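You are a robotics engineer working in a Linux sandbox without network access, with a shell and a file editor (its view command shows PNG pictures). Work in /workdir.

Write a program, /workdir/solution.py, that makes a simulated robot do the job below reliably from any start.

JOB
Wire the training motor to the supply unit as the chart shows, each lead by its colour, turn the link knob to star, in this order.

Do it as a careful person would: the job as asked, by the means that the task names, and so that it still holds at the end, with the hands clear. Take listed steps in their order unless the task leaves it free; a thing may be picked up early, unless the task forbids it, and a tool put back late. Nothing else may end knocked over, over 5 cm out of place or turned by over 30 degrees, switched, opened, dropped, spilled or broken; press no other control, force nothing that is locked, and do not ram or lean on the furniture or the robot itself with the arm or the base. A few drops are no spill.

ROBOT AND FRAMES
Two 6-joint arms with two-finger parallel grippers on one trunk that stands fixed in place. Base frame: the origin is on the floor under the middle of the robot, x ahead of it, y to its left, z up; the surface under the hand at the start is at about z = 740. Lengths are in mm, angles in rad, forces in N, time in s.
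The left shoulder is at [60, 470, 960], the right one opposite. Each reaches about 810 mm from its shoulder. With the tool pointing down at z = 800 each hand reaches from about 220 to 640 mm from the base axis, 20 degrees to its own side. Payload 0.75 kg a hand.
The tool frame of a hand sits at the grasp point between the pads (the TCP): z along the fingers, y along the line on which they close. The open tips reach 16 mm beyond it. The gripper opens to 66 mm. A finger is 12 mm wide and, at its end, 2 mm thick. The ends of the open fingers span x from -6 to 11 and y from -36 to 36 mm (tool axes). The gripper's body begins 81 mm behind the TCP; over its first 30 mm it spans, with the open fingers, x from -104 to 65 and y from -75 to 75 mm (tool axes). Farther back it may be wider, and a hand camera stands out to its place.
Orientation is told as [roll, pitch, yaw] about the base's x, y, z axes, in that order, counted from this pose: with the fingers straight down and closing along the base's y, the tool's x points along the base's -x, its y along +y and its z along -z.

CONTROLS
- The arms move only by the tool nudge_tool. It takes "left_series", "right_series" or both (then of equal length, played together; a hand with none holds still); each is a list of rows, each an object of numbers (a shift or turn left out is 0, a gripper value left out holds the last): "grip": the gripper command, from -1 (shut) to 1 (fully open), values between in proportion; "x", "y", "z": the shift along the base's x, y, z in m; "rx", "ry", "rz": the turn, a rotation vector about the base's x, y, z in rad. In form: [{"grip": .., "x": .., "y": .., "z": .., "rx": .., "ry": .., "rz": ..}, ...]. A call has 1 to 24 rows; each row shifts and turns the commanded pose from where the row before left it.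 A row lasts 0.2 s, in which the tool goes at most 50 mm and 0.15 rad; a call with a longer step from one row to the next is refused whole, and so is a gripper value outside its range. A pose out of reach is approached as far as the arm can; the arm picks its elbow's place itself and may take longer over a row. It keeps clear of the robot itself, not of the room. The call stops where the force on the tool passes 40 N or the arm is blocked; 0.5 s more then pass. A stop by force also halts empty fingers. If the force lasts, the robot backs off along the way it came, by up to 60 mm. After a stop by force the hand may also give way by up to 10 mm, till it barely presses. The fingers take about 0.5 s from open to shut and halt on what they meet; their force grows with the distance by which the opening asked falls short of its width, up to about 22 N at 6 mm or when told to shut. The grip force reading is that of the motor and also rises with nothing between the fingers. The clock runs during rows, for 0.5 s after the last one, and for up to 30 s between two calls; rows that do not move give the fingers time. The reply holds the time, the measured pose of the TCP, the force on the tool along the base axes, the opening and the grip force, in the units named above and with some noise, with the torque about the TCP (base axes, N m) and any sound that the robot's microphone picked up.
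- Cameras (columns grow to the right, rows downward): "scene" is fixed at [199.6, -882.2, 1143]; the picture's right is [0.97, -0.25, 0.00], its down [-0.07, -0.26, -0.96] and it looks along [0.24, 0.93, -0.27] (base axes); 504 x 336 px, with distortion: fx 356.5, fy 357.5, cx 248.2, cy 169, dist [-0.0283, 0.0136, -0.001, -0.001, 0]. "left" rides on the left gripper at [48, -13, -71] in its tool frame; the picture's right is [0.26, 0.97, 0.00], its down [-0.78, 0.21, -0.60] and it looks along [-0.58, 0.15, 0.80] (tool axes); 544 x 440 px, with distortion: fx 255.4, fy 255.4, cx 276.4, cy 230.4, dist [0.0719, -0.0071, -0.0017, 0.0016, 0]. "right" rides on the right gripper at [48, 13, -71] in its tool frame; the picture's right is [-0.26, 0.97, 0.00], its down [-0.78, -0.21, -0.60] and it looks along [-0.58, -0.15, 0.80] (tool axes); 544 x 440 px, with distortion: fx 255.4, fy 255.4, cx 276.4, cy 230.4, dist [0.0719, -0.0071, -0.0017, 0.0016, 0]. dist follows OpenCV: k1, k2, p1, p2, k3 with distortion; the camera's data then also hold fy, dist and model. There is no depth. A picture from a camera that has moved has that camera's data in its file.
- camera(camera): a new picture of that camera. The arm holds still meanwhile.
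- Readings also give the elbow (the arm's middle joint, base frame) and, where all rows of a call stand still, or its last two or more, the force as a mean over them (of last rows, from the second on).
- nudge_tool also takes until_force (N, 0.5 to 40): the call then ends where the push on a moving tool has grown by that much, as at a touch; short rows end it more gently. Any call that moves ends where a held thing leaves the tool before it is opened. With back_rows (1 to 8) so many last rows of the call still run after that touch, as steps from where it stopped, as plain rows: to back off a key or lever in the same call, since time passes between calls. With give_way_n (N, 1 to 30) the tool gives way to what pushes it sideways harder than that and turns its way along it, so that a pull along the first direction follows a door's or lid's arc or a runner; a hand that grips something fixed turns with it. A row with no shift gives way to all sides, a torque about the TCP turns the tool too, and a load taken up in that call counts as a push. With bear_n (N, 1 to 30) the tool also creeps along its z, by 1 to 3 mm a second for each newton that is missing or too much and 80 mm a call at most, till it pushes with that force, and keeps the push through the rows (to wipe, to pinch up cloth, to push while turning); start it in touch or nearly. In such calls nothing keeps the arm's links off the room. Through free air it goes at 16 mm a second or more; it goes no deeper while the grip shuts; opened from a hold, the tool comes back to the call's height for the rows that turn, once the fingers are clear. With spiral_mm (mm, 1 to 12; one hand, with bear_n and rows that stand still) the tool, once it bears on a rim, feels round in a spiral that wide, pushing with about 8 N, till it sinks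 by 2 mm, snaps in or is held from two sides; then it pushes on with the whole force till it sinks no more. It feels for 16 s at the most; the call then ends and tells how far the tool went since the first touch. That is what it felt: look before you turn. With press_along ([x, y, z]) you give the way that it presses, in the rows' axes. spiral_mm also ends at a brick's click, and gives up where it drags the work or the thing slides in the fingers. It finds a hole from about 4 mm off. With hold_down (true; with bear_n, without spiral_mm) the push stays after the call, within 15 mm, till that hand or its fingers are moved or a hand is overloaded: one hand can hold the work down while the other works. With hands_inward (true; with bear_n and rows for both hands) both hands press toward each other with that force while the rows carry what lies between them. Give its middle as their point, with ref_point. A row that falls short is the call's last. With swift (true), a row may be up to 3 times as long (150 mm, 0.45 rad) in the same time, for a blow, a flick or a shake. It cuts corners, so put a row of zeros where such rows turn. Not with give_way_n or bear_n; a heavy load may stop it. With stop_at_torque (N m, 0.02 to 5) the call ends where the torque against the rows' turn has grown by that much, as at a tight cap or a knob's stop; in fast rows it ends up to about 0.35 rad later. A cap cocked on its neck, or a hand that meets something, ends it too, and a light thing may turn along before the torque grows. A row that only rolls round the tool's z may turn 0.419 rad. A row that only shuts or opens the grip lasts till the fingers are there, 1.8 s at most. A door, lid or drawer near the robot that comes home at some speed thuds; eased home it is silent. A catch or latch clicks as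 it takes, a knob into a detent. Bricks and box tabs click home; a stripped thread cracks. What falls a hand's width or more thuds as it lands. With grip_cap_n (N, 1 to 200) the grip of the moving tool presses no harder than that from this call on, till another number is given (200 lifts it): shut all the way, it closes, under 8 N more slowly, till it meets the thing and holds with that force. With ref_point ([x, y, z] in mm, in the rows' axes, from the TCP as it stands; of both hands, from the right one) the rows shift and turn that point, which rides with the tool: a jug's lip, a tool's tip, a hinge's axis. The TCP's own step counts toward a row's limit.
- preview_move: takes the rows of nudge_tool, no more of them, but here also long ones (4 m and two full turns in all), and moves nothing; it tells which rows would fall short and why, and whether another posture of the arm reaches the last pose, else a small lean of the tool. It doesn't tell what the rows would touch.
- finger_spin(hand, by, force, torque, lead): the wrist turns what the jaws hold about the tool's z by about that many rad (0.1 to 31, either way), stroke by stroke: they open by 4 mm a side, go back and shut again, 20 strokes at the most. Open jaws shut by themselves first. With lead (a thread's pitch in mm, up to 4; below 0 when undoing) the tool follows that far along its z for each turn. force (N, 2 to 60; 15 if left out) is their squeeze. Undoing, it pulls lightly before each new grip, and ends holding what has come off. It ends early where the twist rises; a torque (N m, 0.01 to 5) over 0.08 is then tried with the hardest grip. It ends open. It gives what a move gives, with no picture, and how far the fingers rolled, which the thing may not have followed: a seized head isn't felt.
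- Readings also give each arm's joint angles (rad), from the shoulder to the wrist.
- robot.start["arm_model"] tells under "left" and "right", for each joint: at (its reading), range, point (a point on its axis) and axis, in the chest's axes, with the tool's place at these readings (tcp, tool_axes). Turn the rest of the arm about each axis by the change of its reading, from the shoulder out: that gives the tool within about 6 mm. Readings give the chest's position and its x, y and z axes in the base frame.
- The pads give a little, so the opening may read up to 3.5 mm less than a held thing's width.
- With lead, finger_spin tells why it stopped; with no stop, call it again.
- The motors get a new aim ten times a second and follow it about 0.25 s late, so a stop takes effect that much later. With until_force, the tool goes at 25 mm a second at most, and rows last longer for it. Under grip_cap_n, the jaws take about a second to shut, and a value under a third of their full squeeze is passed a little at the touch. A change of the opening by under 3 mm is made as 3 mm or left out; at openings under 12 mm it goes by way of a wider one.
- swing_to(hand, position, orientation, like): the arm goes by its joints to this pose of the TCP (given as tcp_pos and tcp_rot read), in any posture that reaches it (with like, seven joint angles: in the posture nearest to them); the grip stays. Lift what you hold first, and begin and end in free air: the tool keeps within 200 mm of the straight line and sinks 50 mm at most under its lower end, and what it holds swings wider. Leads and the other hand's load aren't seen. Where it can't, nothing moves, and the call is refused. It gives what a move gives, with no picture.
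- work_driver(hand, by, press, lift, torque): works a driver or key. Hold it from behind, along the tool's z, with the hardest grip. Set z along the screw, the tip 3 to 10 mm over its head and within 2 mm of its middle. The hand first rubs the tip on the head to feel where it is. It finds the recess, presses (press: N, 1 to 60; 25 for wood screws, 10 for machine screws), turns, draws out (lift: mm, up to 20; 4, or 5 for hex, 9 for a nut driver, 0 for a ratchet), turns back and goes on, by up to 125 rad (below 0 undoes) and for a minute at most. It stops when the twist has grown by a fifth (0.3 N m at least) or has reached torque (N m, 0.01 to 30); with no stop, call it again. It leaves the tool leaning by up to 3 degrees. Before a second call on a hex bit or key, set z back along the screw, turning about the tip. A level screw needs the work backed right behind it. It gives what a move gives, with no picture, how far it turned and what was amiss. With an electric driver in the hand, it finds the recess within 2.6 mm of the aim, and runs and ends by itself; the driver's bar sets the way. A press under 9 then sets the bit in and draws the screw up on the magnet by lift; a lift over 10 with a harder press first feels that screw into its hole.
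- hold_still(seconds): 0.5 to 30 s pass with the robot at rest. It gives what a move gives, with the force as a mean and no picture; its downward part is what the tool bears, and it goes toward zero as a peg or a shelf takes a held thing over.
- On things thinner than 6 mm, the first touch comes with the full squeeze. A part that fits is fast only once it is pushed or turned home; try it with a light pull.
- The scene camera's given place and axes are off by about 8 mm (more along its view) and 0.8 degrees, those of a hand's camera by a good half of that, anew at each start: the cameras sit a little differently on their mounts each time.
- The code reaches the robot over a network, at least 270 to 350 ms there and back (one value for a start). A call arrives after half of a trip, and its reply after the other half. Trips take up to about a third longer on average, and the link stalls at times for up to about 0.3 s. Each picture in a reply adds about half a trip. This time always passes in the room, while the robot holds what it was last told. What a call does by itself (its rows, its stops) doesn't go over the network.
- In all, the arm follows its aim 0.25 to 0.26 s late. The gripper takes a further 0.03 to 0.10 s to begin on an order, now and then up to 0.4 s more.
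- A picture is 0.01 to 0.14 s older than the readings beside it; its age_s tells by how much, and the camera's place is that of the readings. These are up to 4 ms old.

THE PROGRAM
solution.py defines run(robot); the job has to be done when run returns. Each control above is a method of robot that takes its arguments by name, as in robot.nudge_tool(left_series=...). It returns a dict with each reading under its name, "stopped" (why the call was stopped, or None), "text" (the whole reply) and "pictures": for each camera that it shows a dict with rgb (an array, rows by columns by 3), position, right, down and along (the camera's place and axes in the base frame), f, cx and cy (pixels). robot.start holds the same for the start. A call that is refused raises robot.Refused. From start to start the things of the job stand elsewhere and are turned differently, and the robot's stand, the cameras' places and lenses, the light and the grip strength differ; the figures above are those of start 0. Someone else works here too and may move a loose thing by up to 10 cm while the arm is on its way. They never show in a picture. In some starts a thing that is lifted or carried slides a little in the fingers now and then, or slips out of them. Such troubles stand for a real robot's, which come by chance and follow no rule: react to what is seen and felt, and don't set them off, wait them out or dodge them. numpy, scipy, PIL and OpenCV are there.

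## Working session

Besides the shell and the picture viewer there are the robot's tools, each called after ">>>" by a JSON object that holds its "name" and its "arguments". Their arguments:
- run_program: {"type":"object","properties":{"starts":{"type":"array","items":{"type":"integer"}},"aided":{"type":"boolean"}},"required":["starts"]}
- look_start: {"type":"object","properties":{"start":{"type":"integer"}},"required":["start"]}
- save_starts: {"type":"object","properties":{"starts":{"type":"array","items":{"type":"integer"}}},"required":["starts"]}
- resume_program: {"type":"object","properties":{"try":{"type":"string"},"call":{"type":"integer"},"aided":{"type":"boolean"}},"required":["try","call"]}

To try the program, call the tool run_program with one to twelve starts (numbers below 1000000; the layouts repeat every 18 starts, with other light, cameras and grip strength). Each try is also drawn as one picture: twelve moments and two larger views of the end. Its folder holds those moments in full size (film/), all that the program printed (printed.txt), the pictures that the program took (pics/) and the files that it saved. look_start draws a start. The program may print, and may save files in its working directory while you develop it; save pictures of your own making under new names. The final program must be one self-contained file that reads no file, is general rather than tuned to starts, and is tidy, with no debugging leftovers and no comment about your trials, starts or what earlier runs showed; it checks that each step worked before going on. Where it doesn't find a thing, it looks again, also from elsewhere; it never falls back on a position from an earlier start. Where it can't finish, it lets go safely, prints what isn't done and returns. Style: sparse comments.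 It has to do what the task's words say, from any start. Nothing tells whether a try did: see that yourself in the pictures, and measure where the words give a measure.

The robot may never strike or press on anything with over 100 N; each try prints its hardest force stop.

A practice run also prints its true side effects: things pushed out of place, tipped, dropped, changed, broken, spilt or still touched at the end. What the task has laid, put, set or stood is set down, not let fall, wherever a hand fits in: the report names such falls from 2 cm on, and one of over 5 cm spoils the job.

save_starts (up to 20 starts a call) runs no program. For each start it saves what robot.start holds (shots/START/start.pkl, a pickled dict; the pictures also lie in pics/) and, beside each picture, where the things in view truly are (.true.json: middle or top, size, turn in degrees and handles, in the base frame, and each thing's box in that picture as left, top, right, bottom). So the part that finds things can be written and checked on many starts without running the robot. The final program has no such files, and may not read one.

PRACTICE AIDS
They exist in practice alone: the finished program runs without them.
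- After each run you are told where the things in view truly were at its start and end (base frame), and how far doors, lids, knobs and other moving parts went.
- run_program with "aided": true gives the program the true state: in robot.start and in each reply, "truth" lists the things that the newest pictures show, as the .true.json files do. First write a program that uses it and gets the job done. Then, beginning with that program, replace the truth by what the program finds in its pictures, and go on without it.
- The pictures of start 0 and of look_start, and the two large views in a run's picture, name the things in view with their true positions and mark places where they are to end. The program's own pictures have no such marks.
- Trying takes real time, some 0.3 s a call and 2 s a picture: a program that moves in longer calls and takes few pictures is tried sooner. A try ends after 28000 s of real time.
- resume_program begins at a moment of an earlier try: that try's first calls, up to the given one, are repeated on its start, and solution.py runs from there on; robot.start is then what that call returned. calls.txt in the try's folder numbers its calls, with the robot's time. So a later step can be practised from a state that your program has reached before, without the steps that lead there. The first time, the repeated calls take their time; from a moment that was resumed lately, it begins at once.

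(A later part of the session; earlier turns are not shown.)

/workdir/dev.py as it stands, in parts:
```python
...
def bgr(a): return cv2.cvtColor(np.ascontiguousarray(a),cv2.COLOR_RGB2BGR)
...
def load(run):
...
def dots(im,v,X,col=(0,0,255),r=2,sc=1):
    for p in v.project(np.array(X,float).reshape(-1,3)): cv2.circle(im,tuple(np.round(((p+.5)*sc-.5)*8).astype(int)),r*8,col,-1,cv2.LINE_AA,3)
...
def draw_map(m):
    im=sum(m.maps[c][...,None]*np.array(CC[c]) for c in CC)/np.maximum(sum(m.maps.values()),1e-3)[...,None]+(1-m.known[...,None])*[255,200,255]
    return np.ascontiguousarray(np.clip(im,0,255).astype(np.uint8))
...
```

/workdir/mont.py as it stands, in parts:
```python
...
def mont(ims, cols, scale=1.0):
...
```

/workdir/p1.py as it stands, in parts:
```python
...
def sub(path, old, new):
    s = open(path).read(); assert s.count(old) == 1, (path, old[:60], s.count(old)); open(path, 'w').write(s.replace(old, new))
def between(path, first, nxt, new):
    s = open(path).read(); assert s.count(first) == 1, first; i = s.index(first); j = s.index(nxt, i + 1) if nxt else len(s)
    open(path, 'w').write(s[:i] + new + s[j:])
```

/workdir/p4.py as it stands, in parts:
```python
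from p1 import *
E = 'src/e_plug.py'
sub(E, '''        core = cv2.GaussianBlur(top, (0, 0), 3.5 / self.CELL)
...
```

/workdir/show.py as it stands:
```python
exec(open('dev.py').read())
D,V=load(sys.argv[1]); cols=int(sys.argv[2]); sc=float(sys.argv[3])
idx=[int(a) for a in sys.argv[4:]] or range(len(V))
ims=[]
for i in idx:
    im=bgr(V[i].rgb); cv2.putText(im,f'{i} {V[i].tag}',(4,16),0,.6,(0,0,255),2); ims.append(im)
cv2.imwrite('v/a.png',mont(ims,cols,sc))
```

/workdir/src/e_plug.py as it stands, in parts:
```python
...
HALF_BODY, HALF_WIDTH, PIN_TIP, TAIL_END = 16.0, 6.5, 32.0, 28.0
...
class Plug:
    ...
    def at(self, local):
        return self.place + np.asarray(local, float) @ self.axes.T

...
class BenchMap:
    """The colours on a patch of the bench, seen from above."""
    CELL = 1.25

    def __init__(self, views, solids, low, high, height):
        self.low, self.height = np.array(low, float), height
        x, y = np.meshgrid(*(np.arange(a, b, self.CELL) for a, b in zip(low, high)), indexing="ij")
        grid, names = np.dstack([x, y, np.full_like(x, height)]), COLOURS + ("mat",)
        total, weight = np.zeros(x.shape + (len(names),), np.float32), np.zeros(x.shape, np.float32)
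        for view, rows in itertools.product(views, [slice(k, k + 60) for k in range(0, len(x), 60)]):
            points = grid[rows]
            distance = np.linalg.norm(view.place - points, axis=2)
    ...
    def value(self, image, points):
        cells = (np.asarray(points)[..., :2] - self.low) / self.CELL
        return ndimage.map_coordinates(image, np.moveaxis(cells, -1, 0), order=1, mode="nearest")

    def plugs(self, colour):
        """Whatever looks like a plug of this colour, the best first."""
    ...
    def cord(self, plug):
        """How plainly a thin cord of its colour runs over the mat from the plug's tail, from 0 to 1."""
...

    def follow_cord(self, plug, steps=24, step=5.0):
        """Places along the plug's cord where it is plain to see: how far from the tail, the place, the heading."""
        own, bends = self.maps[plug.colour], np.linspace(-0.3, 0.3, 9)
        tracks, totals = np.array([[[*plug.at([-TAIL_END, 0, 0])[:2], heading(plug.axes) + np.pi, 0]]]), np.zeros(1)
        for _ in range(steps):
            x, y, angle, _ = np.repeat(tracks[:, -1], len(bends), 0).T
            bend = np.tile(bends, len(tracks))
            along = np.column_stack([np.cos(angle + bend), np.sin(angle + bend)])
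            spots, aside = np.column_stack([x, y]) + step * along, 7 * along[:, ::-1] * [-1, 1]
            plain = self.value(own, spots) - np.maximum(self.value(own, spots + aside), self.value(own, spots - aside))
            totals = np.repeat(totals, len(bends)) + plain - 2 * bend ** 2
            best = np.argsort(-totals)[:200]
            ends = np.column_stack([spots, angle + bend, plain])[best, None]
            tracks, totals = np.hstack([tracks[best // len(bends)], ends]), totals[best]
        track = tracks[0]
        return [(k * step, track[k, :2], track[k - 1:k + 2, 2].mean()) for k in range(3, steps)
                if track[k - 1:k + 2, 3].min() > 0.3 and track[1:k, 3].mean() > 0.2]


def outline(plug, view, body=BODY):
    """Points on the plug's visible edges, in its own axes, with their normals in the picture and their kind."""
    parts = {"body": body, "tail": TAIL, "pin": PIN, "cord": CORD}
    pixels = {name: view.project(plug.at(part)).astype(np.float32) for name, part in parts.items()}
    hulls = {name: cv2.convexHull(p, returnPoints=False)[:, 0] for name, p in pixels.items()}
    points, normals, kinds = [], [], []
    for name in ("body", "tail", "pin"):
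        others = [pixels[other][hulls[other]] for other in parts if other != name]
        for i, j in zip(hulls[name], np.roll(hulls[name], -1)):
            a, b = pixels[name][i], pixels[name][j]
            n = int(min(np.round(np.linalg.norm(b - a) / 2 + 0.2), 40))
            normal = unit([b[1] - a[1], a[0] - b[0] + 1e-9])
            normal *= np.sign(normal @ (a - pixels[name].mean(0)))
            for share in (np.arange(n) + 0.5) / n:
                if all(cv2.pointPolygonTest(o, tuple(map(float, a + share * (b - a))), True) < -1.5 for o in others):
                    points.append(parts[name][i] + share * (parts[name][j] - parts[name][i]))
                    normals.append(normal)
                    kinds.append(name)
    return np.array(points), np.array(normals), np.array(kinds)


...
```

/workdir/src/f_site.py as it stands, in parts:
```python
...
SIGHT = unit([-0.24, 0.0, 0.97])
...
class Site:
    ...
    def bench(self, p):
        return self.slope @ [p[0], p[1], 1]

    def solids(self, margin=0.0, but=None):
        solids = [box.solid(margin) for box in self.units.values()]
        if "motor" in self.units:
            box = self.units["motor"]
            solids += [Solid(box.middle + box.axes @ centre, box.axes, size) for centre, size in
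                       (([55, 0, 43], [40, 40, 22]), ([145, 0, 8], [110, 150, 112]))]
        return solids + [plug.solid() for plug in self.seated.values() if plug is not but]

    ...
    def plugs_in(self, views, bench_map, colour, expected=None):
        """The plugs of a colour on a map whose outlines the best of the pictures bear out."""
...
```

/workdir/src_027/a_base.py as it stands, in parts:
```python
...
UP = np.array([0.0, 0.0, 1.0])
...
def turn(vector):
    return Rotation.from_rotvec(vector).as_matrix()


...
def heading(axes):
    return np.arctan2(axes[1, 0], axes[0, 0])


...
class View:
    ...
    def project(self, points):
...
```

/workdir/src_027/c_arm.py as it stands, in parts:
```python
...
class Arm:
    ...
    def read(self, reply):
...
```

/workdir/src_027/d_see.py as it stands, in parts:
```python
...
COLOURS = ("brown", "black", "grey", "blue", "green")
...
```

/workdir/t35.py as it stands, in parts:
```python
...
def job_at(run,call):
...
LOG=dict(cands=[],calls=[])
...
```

View /workdir/v/a.png

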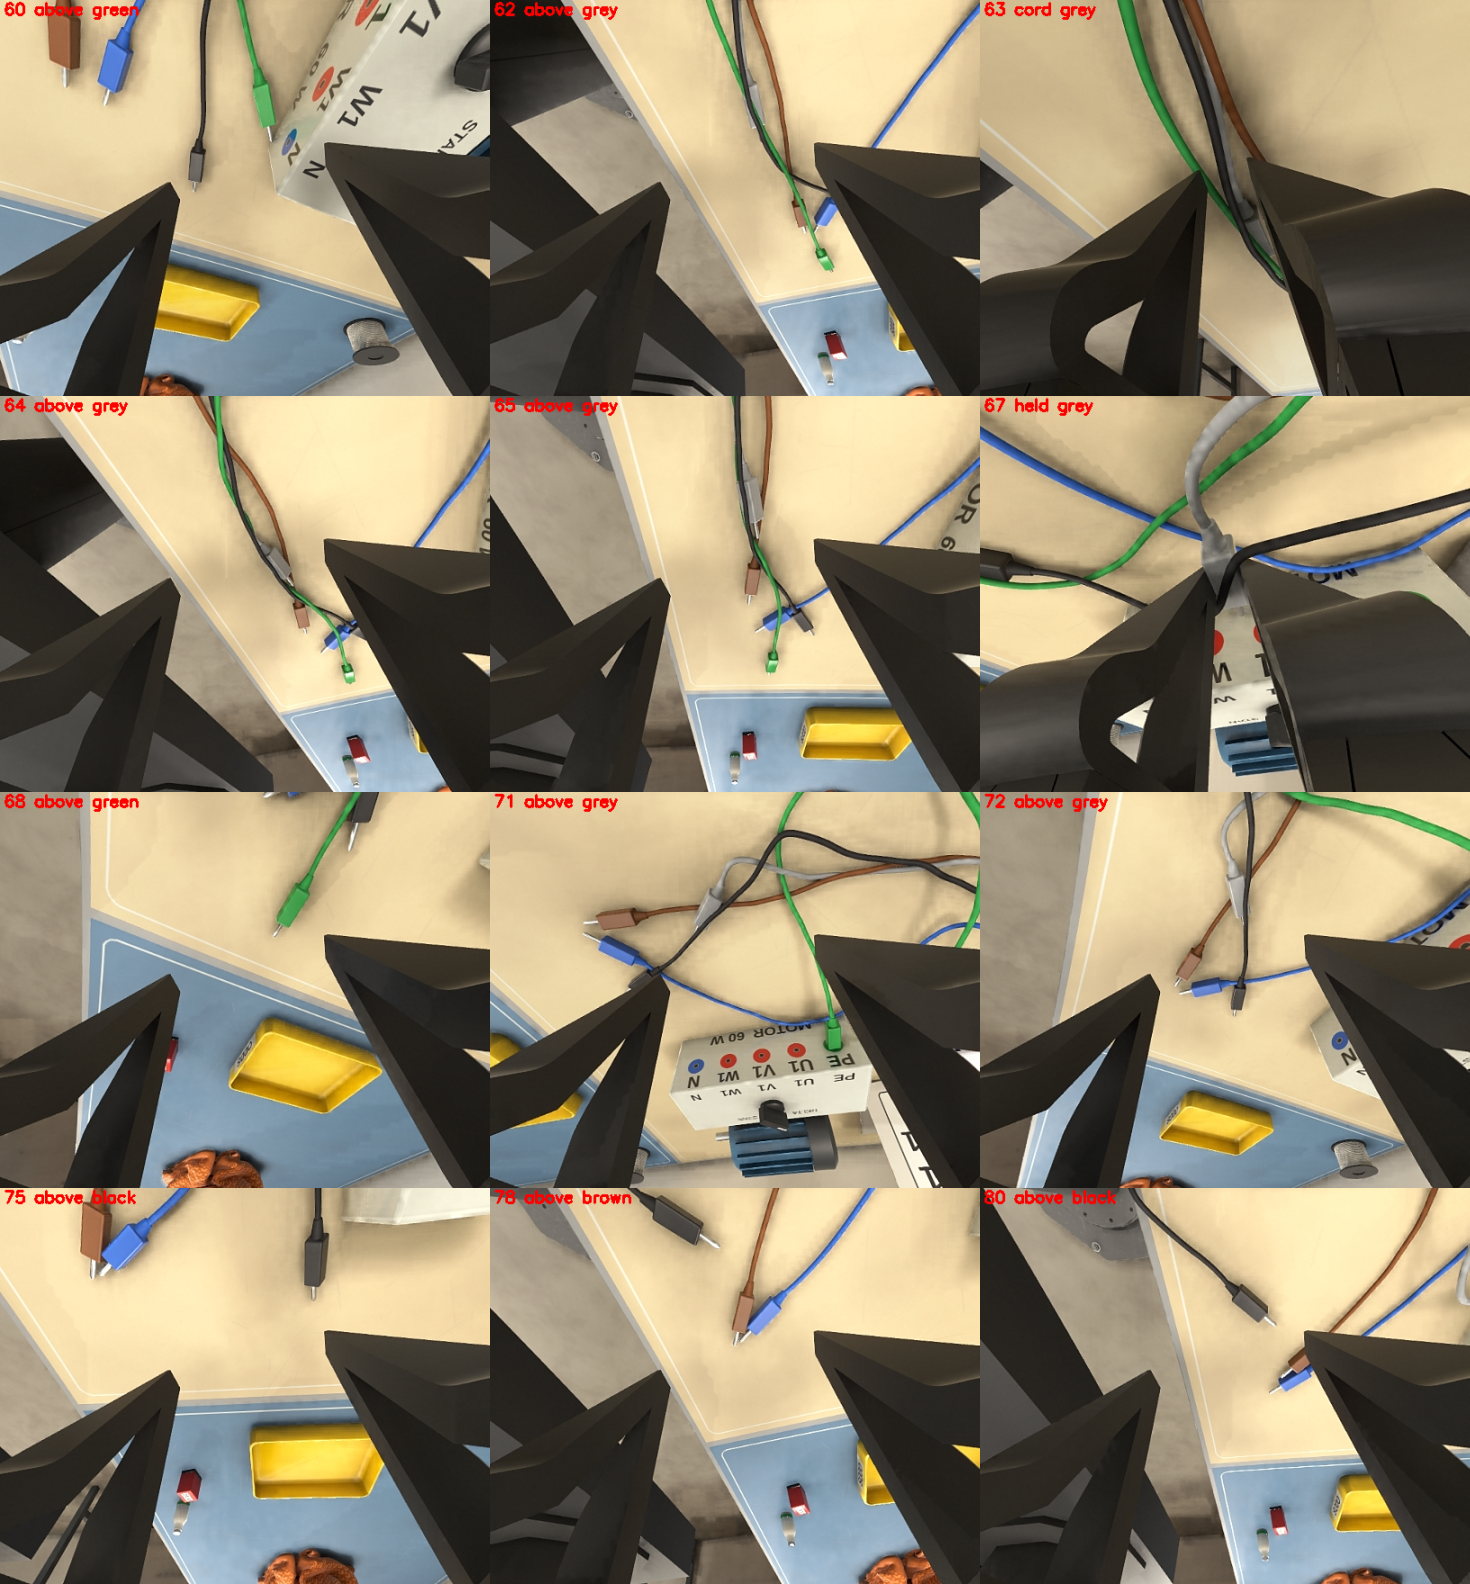

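```bash
cd /workdir && python - <<'E'
import pickle,numpy as np
D=pickle.load(open('runs/030_start19/log.pkl','rb'))
last=None
for i,(n,k,o) in enumerate(D['calls']):
    o=pickle.loads(o) if isinstance(o,bytes) else o
    for t in o.get('truth',[]):
        if t['name'].startswith('black') and t['name'].endswith('plug') and t['centre'][1]>60 and t['centre'][2]>770:
            if t['centre']!=last: print(i+1,t['centre'],{a:b for a,b in t.items() if a not in('centre','name','box')}); last=t['centre']
    if 295<i<335 and (o.get('heard') or o.get('stopped')): print(i+1,o.get('heard'),o.get('stopped'),o.get('right_contact_force'))
E
cat devhead.py devtail.py; cat build.py
```

```text
212 [489.0, 114.0, 790.0] {'size': [13.0, 13.0, 48.0], 'yaw': 141.0, 'tilt': 89, 'foot_top_z': [783.0, 797.0]}
213 [488.0, 114.0, 790.0] {'size': [13.0, 13.0, 48.0], 'yaw': 141.0, 'tilt': 89, 'foot_top_z': [782.0, 797.0]}
214 [494.0, 119.0, 793.0] {'size': [13.0, 13.0, 48.0], 'yaw': 155.0, 'tilt': 88, 'foot_top_z': [786.0, 801.0]}
215 [503.0, 117.0, 799.0] {'size': [13.0, 13.0, 48.0], 'yaw': 149.0, 'tilt': 89, 'foot_top_z': [792.0, 806.0]}
216 [505.0, 118.0, 792.0] {'size': [13.0, 13.0, 48.0], 'yaw': 156.0, 'tilt': 89, 'foot_top_z': [785.0, 799.0]}
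217 [505.0, 120.0, 787.0] {'size': [13.0, 13.0, 48.0], 'yaw': 158.0, 'tilt': 88, 'foot_top_z': [780.0, 795.0]}
218 [509.0, 120.0, 789.0] {'size': [13.0, 13.0, 48.0], 'yaw': 151.0, 'tilt': 89, 'foot_top_z': [782.0, 796.0]}
219 [511.0, 120.0, 789.0] {'size': [13.0, 13.0, 48.0], 'yaw': 157.0, 'tilt': 88, 'foot_top_z': [782.0, 796.0]}
220 [514.0, 121.0, 789.0] {'size': [13.0, 13.0, 48.0], 'yaw': 170.0, 'tilt': 87, 'foot_top_z': [781.0, 797.0]}
221 [515.0, 120.0, 789.0] {'size': [13.0, 13.0, 48.0], 'yaw': 170.0, 'tilt': 87, 'foot_top_z': [781.0, 797.0]}
222 [516.0, 120.0, 789.0] {'size': [13.0, 13.0, 48.0], 'yaw': 168.0, 'tilt': 87, 'foot_top_z': [781.0, 797.0]}
224 [522.0, 120.0, 789.0] {'size': [13.0, 13.0, 48.0], 'yaw': 167.0, 'tilt': 88, 'foot_top_z': [781.0, 796.0]}
225 [522.0, 120.0, 788.0] {'size': [13.0, 13.0, 48.0], 'yaw': 151.0, 'tilt': 89, 'foot_top_z': [781.0, 795.0]}
301 [521.0, 115.0, 788.0] {'size': [13.0, 13.0, 48.0], 'yaw': 165.0, 'tilt': 89, 'foot_top_z': [781.0, 795.0]}
301 None stopped in row 8 (right hand): the force on the tool passed its limit at 44 N (the readings are from after the stop); the commanded pose is now the measured one [0.5, 0.7, -2.1]
302 [521.0, 120.0, 788.0] {'size': [13.0, 13.0, 48.0], 'yaw': 89.0, 'tilt': 90, 'foot_top_z': [781.0, 795.0]}
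320 [521.0, 118.0, 788.0] {'size': [13.0, 13.0, 48.0], 'yaw': 98.0, 'tilt': 90, 'foot_top_z': [781.0, 795.0]}
324 [521.0, 119.0, 788.0] {'size': [13.0, 13.0, 48.0], 'yaw': 90.0, 'tilt': 90, 'foot_top_z': [781.0, 795.0]}
325 [521.0, 120.0, 788.0] {'size': [13.0, 13.0, 48.0], 'yaw': 88.0, 'tilt': 90, 'foot_top_z': [781.0, 795.0]}
326 [521.0, 119.0, 788.0] {'size': [13.0, 13.0, 48.0], 'yaw': 89.0, 'tilt': 90, 'foot_top_z': [781.0, 795.0]}
327 [521.0, 115.0, 788.0] {'size': [13.0, 13.0, 48.0], 'yaw': 110.0, 'tilt': 89, 'foot_top_z': [780.0, 797.0]}
327 None stopped in row 6 (right hand): the force on the tool passed its limit at 40 N (the readings are from after the stop); the commanded pose is now the measured one [3.8, 11.8, -3.3]
328 [520.0, 120.0, 788.0] {'size': [13.0, 13.0, 48.0], 'yaw': 89.0, 'tilt': 90, 'foot_top_z': [779.0, 797.0]}

import pickle, time
LOG = dict(views=[], calls=[], notes=[])
_TXT = open("log.txt", "w"); _RGB = open("rgb.bin", "wb"); LOG["npics"] = 0
np.set_printoptions(precision=2, suppress=True, linewidth=220)
def note(*a):
    _TXT.write(f"[{len(LOG['calls'])}] " + " ".join(str(round(float(x), 2)) if isinstance(x, (float, np.floating)) else str(x) for x in a) + "\n"); _TXT.flush()
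    if a[0] == "TROUBLE":
        LOG["troubles"] = LOG.get("troubles", 0) + 1
        if LOG["troubles"] > 9: raise RuntimeError("too many troubles")
    if LOG.get("break") == len(LOG["calls"]): LOG["break"] = None; raise Resumed
class Resumed(BaseException): pass
def keep(tag, view, **info):
    LOG["views"].append(dict(tag=tag, call=len(LOG["calls"]), rgb=LOG["npics"] - 1, f=view.f, centre=view.centre, dist=view.dist, q=view.q, opening=view.opening,
        hand="left" if view.chain.points[0][1] > 0 else "right", error=view.chain.error.copy(), **info))
    note("view", len(LOG["views"]) - 1, tag)
class Recorder:
    def __init__(self, robot):
        self.queue = []; self._r = robot; self.start = robot.start; self.Refused = robot.Refused; LOG["start"] = dict(robot.start)
    def __getattr__(self, name):
        f = getattr(self._r, name)
        def g(**k):
            if self.queue:
                n, _, o = self.queue.pop(0); assert n == name, (n, name, len(LOG["calls"]))
            else: o = f(**k)
            rec = {a: b for a, b in o.items() if a != "pictures"}
            if name == "camera":
                h = k["camera"]; _RGB.write(np.ascontiguousarray(o["pictures"][h]["rgb"], np.uint8).tobytes()); _RGB.flush()
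                rec["pictures"] = {h: {**o["pictures"][h], "rgb": LOG["npics"]}}; LOG["npics"] += 1
            LOG["calls"].append((name, k, pickle.dumps(rec)))
            if len(LOG["calls"]) % 60 == 0: dump()
            return o
        return g
def dump():
    pickle.dump(LOG, open("log.pkl", "wb"))
def truth(arm, plug):
    t = [np.array(x["centre"]) for x in arm.reply.get("truth", []) if x["name"] == plug.colour + " plug"]
    if not t: return ""
    c = plug.at([8, 0, 0]); t = min(t, key=lambda x: np.linalg.norm(x - c))
    return f"T{t.astype(int)} e{np.round(c - t, 1)}"
LOG["cands"] = []; LOG["states"] = {}
def state(job):
    P = lambda p: (p.colour, p.place.copy(), p.axes.copy(), p.score)
    LOG["states"][len(LOG["calls"])] = dict(arms=[dict(error=a.chain.error.copy(), tint=a.chain.tint, play=a.play.copy(), asked=a.asked, busy=a.busy, q=a.q.copy(), opening=a.opening) for a in job.arms],
        units={n: (u.middle.copy(), u.yaw) for n, u in job.units.items()}, wiring=job.wiring, slope=job.slope.copy(), loose=[P(p) for p in job.loose], seated={k: P(p) for k, p in job.seated.items()},
        fails={c: list(v) for c, v in job.failures.items()}, tries=dict(job.tries), aside=set(job.moved_aside), not_there=[P(p) for p in job.not_there], standing_out=dict(job.standing_out))
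def restore(robot, run, upto):
    D = pickle.load(open(f"/workdir/runs/{run}/log.pkl", "rb")); call = max(c for c in D["states"] if c <= upto); S = D["states"][call]
    LOG["calls"][:] = D["calls"][:call]; D["calls"] = [(n, k, pickle.loads(o) if isinstance(o, bytes) else o) for n, k, o in D["calls"]]; robot.queue = D["calls"][call:upto]; LOG["states"] = {c: s for c, s in D["states"].items() if c <= upto}
    robot.start = LOG["start"] = D["start"]; LOG["truth"] = D["truth"]; job = Job(robot)
    for a, s in zip(job.arms, S["arms"]):
        a.chain.error, a.chain.tint, a.play, a.asked, a.busy, a.q, a.opening = (s[k] for k in ("error", "tint", "play", "asked", "busy", "q", "opening"))
    job.units = {n: Unit(n, *u) for n, u in S["units"].items()}; job.wiring, job.slope = S["wiring"], S["slope"]
    job.loose = [Plug(*p) for p in S["loose"]]; job.seated = {k: Plug(*p) for k, p in S["seated"].items()}
    job.failures.update(S.get("fails", {})); job.tries.update(S.get("tries", {})); job.not_there = [Plug(*p) for p in S.get("not_there", [])]; job.standing_out = S.get("standing_out", {}); job.moved_aside = S.get("aside", set())
    for _, _, o in robot.queue:
        for p in o.get("pictures", {}).values():
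            if isinstance(p["rgb"], int): p["rgb"] = np.array(np.memmap(f"/workdir/runs/{run}/rgb.bin", np.uint8, "r").reshape(-1, 440, 544, 3)[p["rgb"]])
    return job
def replay(robot, run, upto):
    job = restore(robot, run, upto); LOG["break"] = upto
    try: job.connect(*job.next_task())
    except Resumed: pass
    return job
def pose_truth(arm, colour, near):
    P = [t for t in arm.reply.get("truth", []) if t["name"] == colour + " plug" and np.linalg.norm(t["centre"] - near) < 60]
    return " ".join(f"T{np.array(t['centre']).astype(int)} t{t['tilt']:.0f}" for t in P)
_run = run
def run(robot):
    robot = Recorder(robot)
    LOG["truth"] = robot.start.get("truth")
    try: _run(robot)
    except Exception:
        import traceback; note("CRASH", traceback.format_exc()); print("CRASH")
    finally: dump()
import glob,sys,re
src=''.join(open(f).read() for f in sorted(glob.glob('/workdir/src/*.py')))
if 'final' in sys.argv: src=''.join(l for l in src.splitlines(True) if not l.rstrip().endswith('#D'))
else: src+=open('/workdir/devhead.py').read()+''.join(open(f).read() for f in sys.argv[1:])+open('/workdir/devtail.py').read()
compile(src,'solution.py','exec'); open('/workdir/solution.py','w').write(src); print(src.count('\n'),'lines')
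```

```bash
cd /workdir && cat t68.py t35.py; python t68.py 030_start22:72:82 030_start19:50:60
```

```text
exec(open('t35.py').read().split("if __name__")[0])
def note(*a): pass
ims=[]
for a in sys.argv[1:]:
    run,i,j=a.split(':'); i,j=int(i),int(j); D,V=load(run); call=min(k for k in D['states'] if k>=V[j].call); D,V,job=job_at(run,call); W=V[i:j+1]
    m=BenchMap(W,job.solids(4),(190,-560),(640,560),job.bench([400,0])+7.5); im=draw_map(m); im[m.on_mat<0.5]=im[m.on_mat<0.5]*0.7
    for col in COLOURS:
        for p in m.plugs(col)[:4]:
            k=tuple(((p.place[:2]-m.low)/m.CELL).round().astype(int)[::-1].tolist()); cv2.putText(im,f'{col[:3]}{p.score:.2f}',k,0,.4,(0,0,255))
    ims.append(im)
cv2.imwrite('v/a.png',mont(ims,2,1))
exec(open('dev.py').read())
def job_at(run,call):
    D,V=load(run); S=D['states'][max(c for c in D['states'] if c<=call)]
    class R: start=D['start']
    job=Job(R)
    for a,s in zip(job.arms,S['arms']): a.chain.error,a.chain.tint=s['error'],s['tint']
    job.units={n:Unit(n,*u) for n,u in S['units'].items()}; job.wiring,job.slope=S['wiring'],S['slope']
    job.loose=[Plug(*p) for p in S['loose']]; job.seated={k:Plug(*p) for k,p in S['seated'].items()}
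    for v in V: v.chain.tint=job.arms[v.hand=='right'].chain.tint
    return D,V,job
LOG=dict(cands=[],calls=[])
if __name__=='__main__':
    D,V,job=job_at('020_start6',110); v=V[33]; c=np.array([537,-272,743.])
    m=BenchMap([v],job.solids(3),c[:2]-150,c[:2]+150,job.bench(c)+7.5)
    for col in ('black','grey'): print(col,[(p.place,round(p.score,2)) for p in m.plugs(col)])
    print([(p.place,p.score) for p in job.plugs_in([v],m,'black')],LOG['cands'])
    cv2.imwrite('v/a.png',cv2.resize(draw_map(m),None,fx=3,fy=3))
    p=v.project(c+[0,0,6]).astype(int); print(v.rgb[p[1],p[0]],v.rgb[p[1],p[0]+40],v.rgb[p[1],p[0]-40])
```

View /workdir/v/a.png

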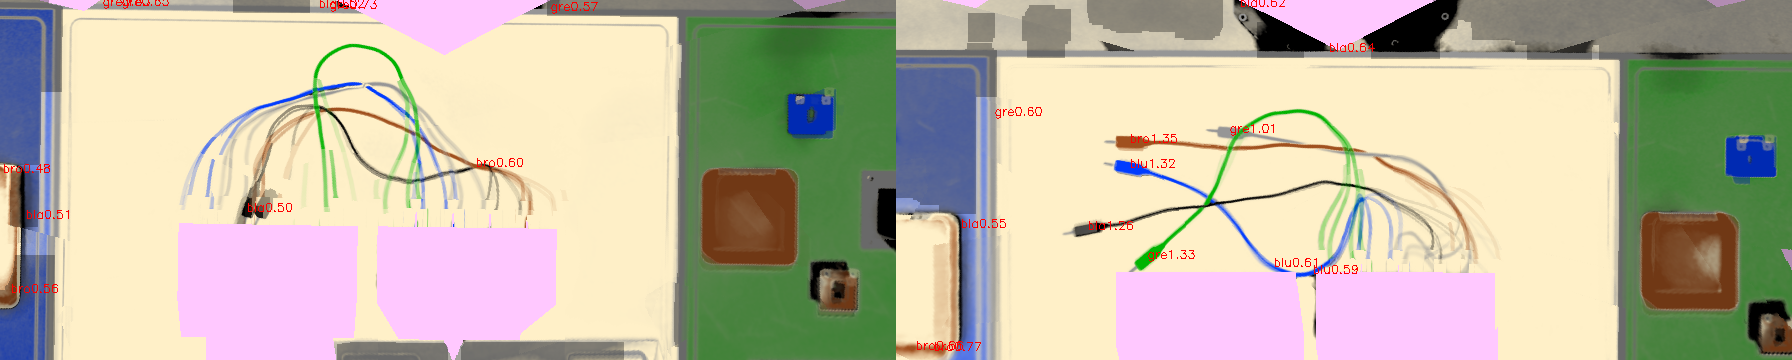

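```bash
cd /workdir && cp -r src src_030 && cat p1.py && cat > p40.py <<'E'
from p1 import *
between('src/e_plug.py','    def follow_cord(self','def outline(','''    def follow_cord(self, plug, steps=24):
        """Places along the plug's cord, a step apart: x, y, the heading and how plain the cord is to see there."""
        own, bends = self.maps[plug.colour], np.linspace(-0.3, 0.3, 9)
        tracks, totals = np.array([[[*plug.at([-TAIL_END, 0, 0])[:2], heading(plug.axes) + np.pi, 0]]]), np.zeros(1)
        for _ in range(steps):
            x, y, angle, _ = np.repeat(tracks[:, -1], len(bends), 0).T
            bend = np.tile(bends, len(tracks))
            along = np.column_stack([np.cos(angle + bend), np.sin(angle + bend)])
            spots, aside = np.column_stack([x, y]) + self.STEP * along, 7 * along[:, ::-1] * [-1, 1]
            plain = self.value(own, spots) - np.maximum(self.value(own, spots + aside), self.value(own, spots - aside))
            totals = np.repeat(totals, len(bends)) + plain - 2 * bend ** 2
            best = np.argsort(-totals)[:200]
            ends = np.column_stack([spots, angle + bend, plain])[best, None]
            tracks, totals = np.hstack([tracks[best // len(bends)], ends]), totals[best]
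        return tracks[0]

    def foreign(self, colour):
        """The maps of the other colours; glare on black passes for grey, so that one is left out."""
        return {c: self.maps[c] for c in COLOURS if c != colour and (c, colour) != ("grey", "black")}

    def lying_over(self, plug):
        """The colours of the cords that cross over this plug or the start of its cord."""
        track = self.follow_cord(plug)
        track = track[:1 + max(np.flatnonzero(track[:, 3] > 0.4), default=0), :2]
        path = np.vstack([plug.at([[x, 0, 0] for x in np.arange(12, -TAIL_END, -self.STEP)])[:, :2], track])
        line = np.linspace(path[:-1], path[1:], 4, endpoint=False, axis=1).reshape(-1, 2)
        own = self.value(self.maps[plug.colour], line)
        return {c for c, image in self.foreign(plug.colour).items() if np.sum(self.value(image, line) - own > 0.45) >= 2}

    def clear_cord(self, colour):
        """Places where a cord of this colour lies on the mat with nothing beside it, each with its heading."""
        spots = self.low + self.CELL * np.argwhere((self.maps[colour] > 0.55) & (self.on_mat > 0))[::3]
        angles = np.arange(18) * np.pi / 18
        frames = turn(angles[:, None] * UP)[:, :2, :2]
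        middle, beside = (spots[:, None, None] + np.einsum("aij,pj->api", frames, list(itertools.product(np.arange(-16, 17, 4), y)))
                          for y in ((0,), (-13, -8, 8, 13)))
        plain = self.value(self.maps[colour], middle).mean(2) + 2 * (self.value(self.maps["mat"], beside).mean(2) - 1)
        return [(spot, angles[row.argmax()]) for spot, row in zip(spots, plain) if row.max() > 0.45]


''')
sub('src/e_plug.py','    CELL = 1.25\n','    CELL, STEP = 1.25, 5.0\n')
E
python p40.py; cat > t70.py <<'E'
exec(open('t35.py').read().split("if __name__")[0])
def note(*a): pass
ims=[]; n=0; tot=0
for run in sorted(glob.glob(f'runs/{sys.argv[1]}_start*')):
    run=run[5:]; D,V,job=job_at(run,100)
    for i,v in enumerate(V):
        if not v.tag.startswith('above'): continue
        col=v.tag.split()[1]; S=D['states'][max(c for c in D['states'] if c<=v.call)]; job.seated={k:Plug(*p) for k,p in S['seated'].items()}
        c=v.place+v.tool@SIGHT*210
        m=BenchMap([v],job.solids(3),c[:2]-150,c[:2]+150,job.bench(c)+7.5); F=job.plugs_in([v],m,col)
        if not F: continue
        p=min(F,key=lambda p:np.linalg.norm(p.place-c)); o=m.lying_over(p); tot+=1
        tr=m.follow_cord(p); near=np.max([m.value(cv2.dilate(im,np.ones((7,7))),tr[:,:2]).max() for im in m.foreign(col).values()])
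        if o or near>0.7:
            im=bgr(v.rgb); dots(im,v,np.c_[tr[::2,:2],np.full(len(tr[::2]),m.height)],r=1)
            q=v.project(p.at([-45,0,0])); im=cv2.getRectSubPix(im,(190,190),tuple(map(float,np.clip(q,95,[449,345]))))
            cv2.putText(im,f'{run[9:]}:{i} {col[:3]} {[x[:3] for x in o]}',(2,12),0,.42,(255,0,255),1); ims.append(im); n+=bool(o)
print(tot,n,len(ims)); cv2.imwrite('v/a.png',mont(ims[:56],8,1))
E
python t70.py 030
```

```text
import re
def sub(path, old, new):
    s = open(path).read(); assert s.count(old) == 1, (path, old[:60], s.count(old)); open(path, 'w').write(s.replace(old, new))
def between(path, first, nxt, new):
    s = open(path).read(); assert s.count(first) == 1, first; i = s.index(first); j = s.index(nxt, i + 1) if nxt else len(s)
    open(path, 'w').write(s[:i] + new + s[j:])
131 8 20
```

View /workdir/v/a.png

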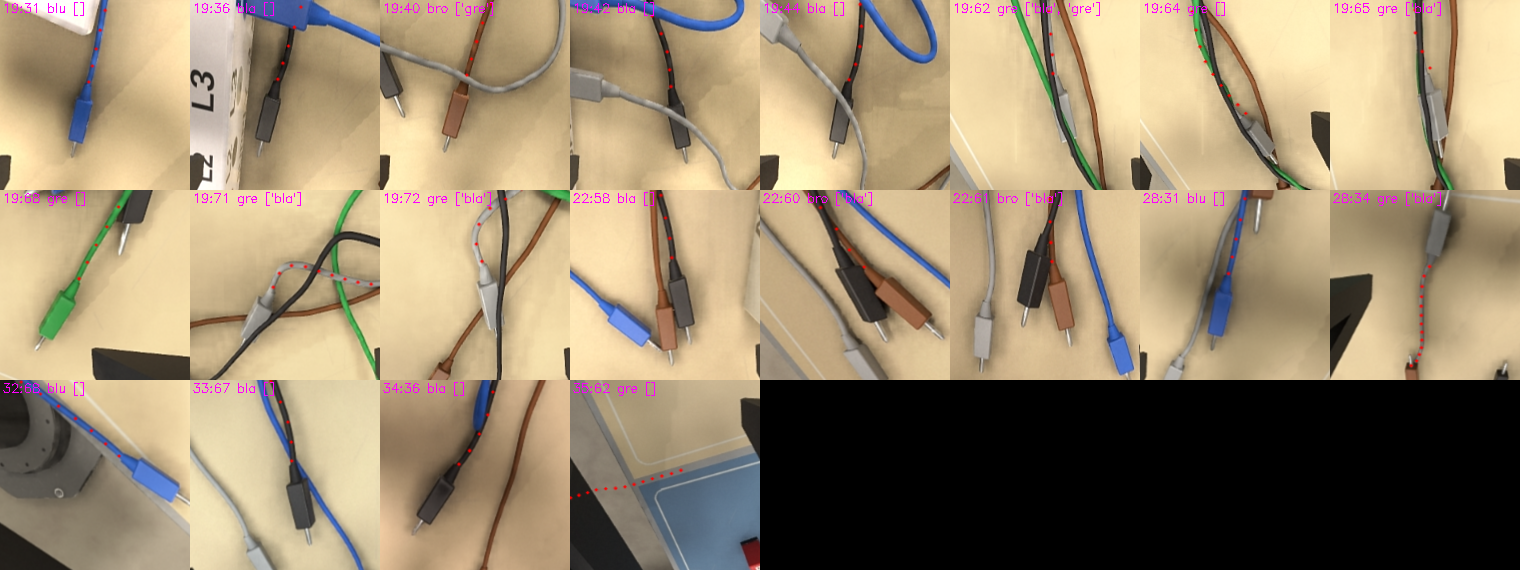

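```bash
cd /workdir && grep -nE "TASK|TROUBLE|loose|grasp|near " runs/030_start35/log.txt | sed -n '/TASK grey motor/,+14p' | cut -c1-200;  grep -nE "loose" runs/030_start35/log.txt;  grep -nE "TASK|TROUBLE|loose|grasp|near " runs/030_start33/log.txt | sed -n '/TASK grey motor/,+14p' | cut -c1-200; python show.py 030_start35 3 0.9 62 63 64 65 66 67
```

```text
220:[306] TASK grey motor right 15.0 [ 270.31 -388.37  747.07] 
224:[314] grasp right 0.02 3.12 (True, array([-4. ,  0. , -1.2]), array([15., -8.]), 26)
225:[318] view 65 near grey
226:[318] near [ 244.07 -492.73  746.63] 5.09 [-2.27  0.4 ] 0.4 0.28 T[ 263 -348  746] e[ -26.9 -145.2    0.3]
227:[318] TROUBLE the grey plug has moved
228:[318] TASK blue motor right 15.0 [ 392.72 -374.02  748.91] 
230:[321] grasp right 0.0 0.38 (True, array([-4. ,  0. , -2.8]), array([15.,  0.]), 26)
231:[324] view 67 near blue
232:[324] near [ 393.6  -376.59  746.58] 4.74 [ 1.04 -0.69] 1.0 1.0 T[ 397 -383  746] e[-0.7 -1.1  0.7]
250:[346] TASK grey motor right 15.0 [ 240.16 -493.34  747.41] 
254:[355] grasp right 0.0 1.23 (True, array([-4. ,  0. , -2.8]), array([15., -8.]), 26)
255:[358] view 72 near grey
256:[358] near [ 259.89 -342.01  747.12] 5.38 [ 1.09 -0.52] 0.85 0.8 T[ 263 -348  746] e[-1.8 -1.9  1.3]
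33:[62] loose brown[335 228]1.67 brown[ 329 -277]1.55 black[425  29]1.62 black[ 315 -463]1.51 grey[ 269 -421]1.66 grey[253  88]1.52 blue[ 385 -338]1.65 blue[356 161]1.64 green[ 311 -386]1.67 green[307 122]1.66
155:[225] loose brown[ 328 -290]1.53 black[ 333 -371]1.54 grey[ 270 -388]1.65 blue[ 392 -374]1.67 green[ 311 -387]1.66
213:[303] TASK grey motor right 15.0 [ 392.37 -311.3   747.5 ] 
217:[310] grasp right 0.0 2.28 (True, array([-4. ,  0. , -1.2]), array([15.,  0.]), 26)
218:[314] view 66 near grey
219:[314] near [ 373.95 -386.45  751.75] 8.44 [ 0.92 -3.19] 0.41 0.4 T[ 367 -258  746] e[  -1.  -128.3    5.9]
220:[314] TROUBLE the grey plug has moved
221:[314] TASK black motor right 15.0 [ 413.65 -199.29  753.2 ] 
223:[318] grasp right 0.0 2.09 (True, array([-4. ,  0. , -1.2]), array([15.,  0.]), 26)
224:[321] view 68 near black
225:[321] near [ 407.48 -208.42  751.25] 8.2 [-2.1   8.81] 0.95 0.97 T[ 406 -219  748] e[1.9 2.6 3. ]
245:[345] TASK blue motor right 15.0 [ 459.74 -303.86  747.57] 
247:[348] grasp right 0.0 0.38 (True, array([-4. ,  0. , -2.8]), array([15.,  0.]), 26)
248:[351] view 71 near blue
249:[351] near [ 457.12 -298.81  748.57] 5.45 [ 0.02 -0.87] 1.0 1.0 T[ 458 -307  746] e[2.2 0.8 2.6]
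266:[372] TASK grey motor right 15.0 [ 379.13 -388.44  749.59] 
269:[379] grasp right 0.0 0.38 (True, array([-4. ,  0. , -2.8]), array([15.,  0.]), 26)
```

View /workdir/v/a.png

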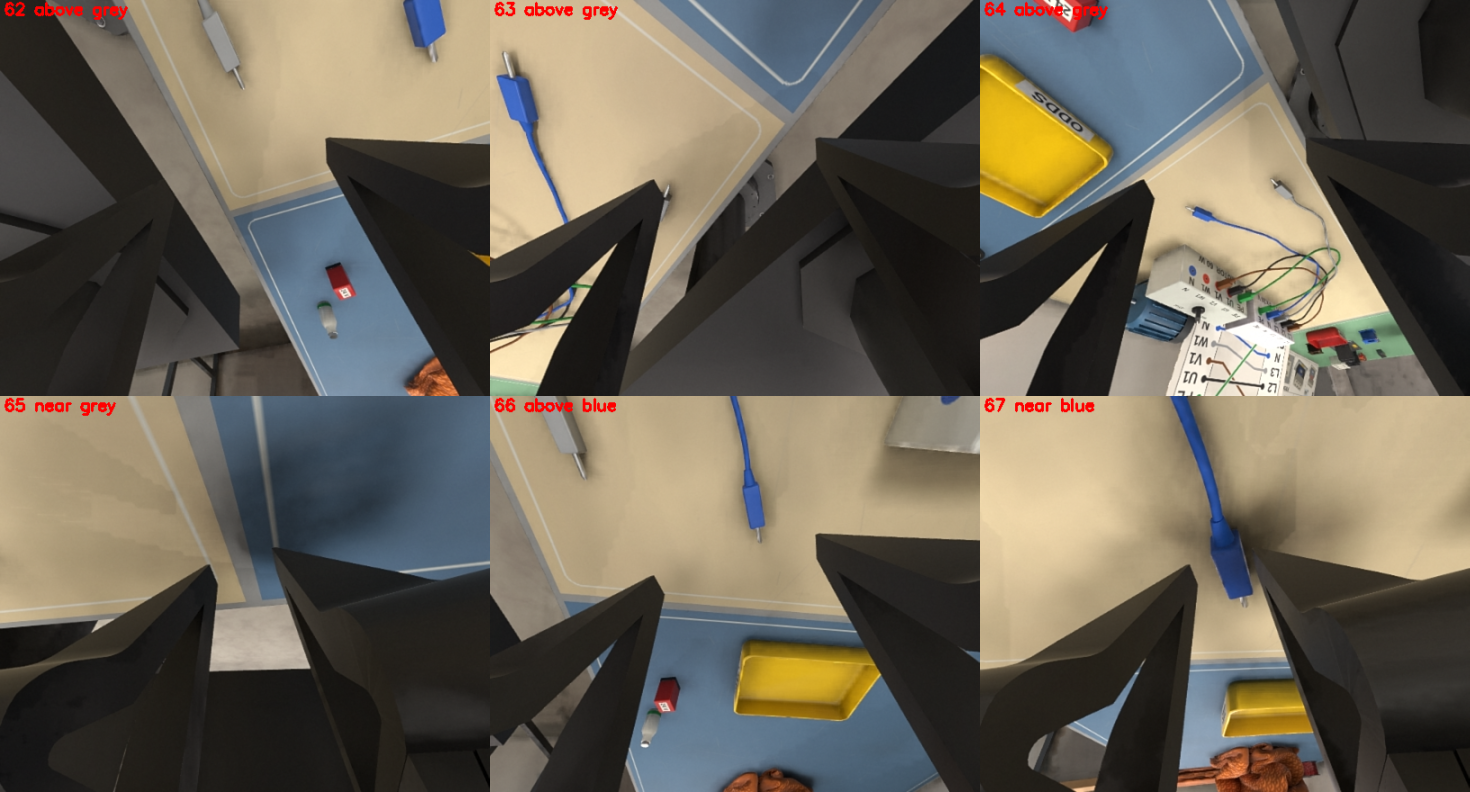

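```bash
cd /workdir && cat > t71.py <<'E'
exec(open('t35.py').read().split("if __name__")[0])
def note(*a): pass
ims=[]
for a in sys.argv[1:]:
    run,i=a.split(':'); i=int(i); D,V=load(run); v=V[i]; D,V,job=job_at(run,v.call); v=V[i]; col=v.tag.split()[1]
    c=v.place+v.tool@SIGHT*(v.place[2]-746)/-(v.tool@SIGHT)[2]
    m=BenchMap([v],job.solids(3),c[:2]-150,c[:2]+150,job.bench(c)+7.5); LOG['cands']=[]
    print(a,c,[(p.place[:2].astype(int).tolist(),round(p.score,2)) for p in m.plugs(col)]); F=job.plugs_in([v],m,col); print([(p.place.astype(int).tolist(),round(p.score,2)) for p in F]); print([(x[2].astype(int).tolist(),round(x[3],2),round(x[4],2)) for x in LOG['cands']])
    im=draw_map(m); im[m.on_mat<0.5]=im[m.on_mat<0.5]*0.7
    for p in m.plugs(col)[:6]:
        k=tuple(((p.place[:2]-m.low)/m.CELL).round().astype(int)[::-1].tolist()); cv2.putText(im,f'{p.score:.2f}',k,0,.3,(0,0,255))
    ims+=[bgr(v.rgb),cv2.resize(im,(544,440))]
cv2.imwrite('v/a.png',mont(ims,4,0.8))
E
python t71.py 030_start35:62 030_start35:64 030_start33:63 030_start33:64 030_start33:65 030_start28:34
```

```text
030_start35:62 [ 276.2  -393.38  746.  ] [([258, -336], np.float32(0.73)), ([309, -486], np.float32(0.64)), ([239, -485], np.float32(0.63)), ([285, -486], np.float32(0.5))]
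[([239, -483, 746], np.float32(0.87)), ([285, -483, 746], np.float32(0.7))]
[([239, -483, 746], np.float32(0.63), 0.66), ([285, -483, 746], np.float32(0.5), 0.68)]
030_start35:64 [ 242.25 -477.25  746.  ] [([261, -333], np.float32(0.85)), ([212, -492], np.float32(0.49)), ([240, -492], np.float32(0.45))]
[([261, -337, 746], np.float32(1.43)), ([215, -493, 747], np.float32(0.61)), ([241, -493, 747], np.float32(0.59))]
[([261, -337, 746], np.float32(0.85), 1.0), ([215, -493, 747], np.float32(0.49), 0.74), ([241, -493, 747], np.float32(0.45), 0.76)]
030_start33:63 [ 390.98 -316.87  746.  ] [([287, -383], np.float32(0.82)), ([437, -384], np.float32(0.58)), ([324, -382], np.float32(0.57)), ([259, -330], np.float32(0.5)), ([410, -384], np.float32(0.48))]
[]
[([326, -380, 748], np.float32(0.57), 0.58), ([409, -381, 748], np.float32(0.48), 0.6)]
030_start33:64 [ 420.2  -385.59  746.  ] [([366, -389], np.float32(0.65))]
[]
[]
030_start33:65 [ 422.43 -386.99  746.  ] [([342, -389], np.float32(0.64))]
[]
[]
030_start28:34 [409.28 462.22 746.  ] [([405, 454], np.float32(1.21)), ([305, 504], np.float32(0.76)), ([259, 412], np.float32(0.52)), ([259, 466], np.float32(0.5)), ([259, 495], np.float32(0.48))]
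[([407, 456, 745], np.float32(1.54))]
[([407, 456, 745], np.float32(1.21), 0.93), ([255, 465, 750], np.float32(0.5), 0.39)]
```

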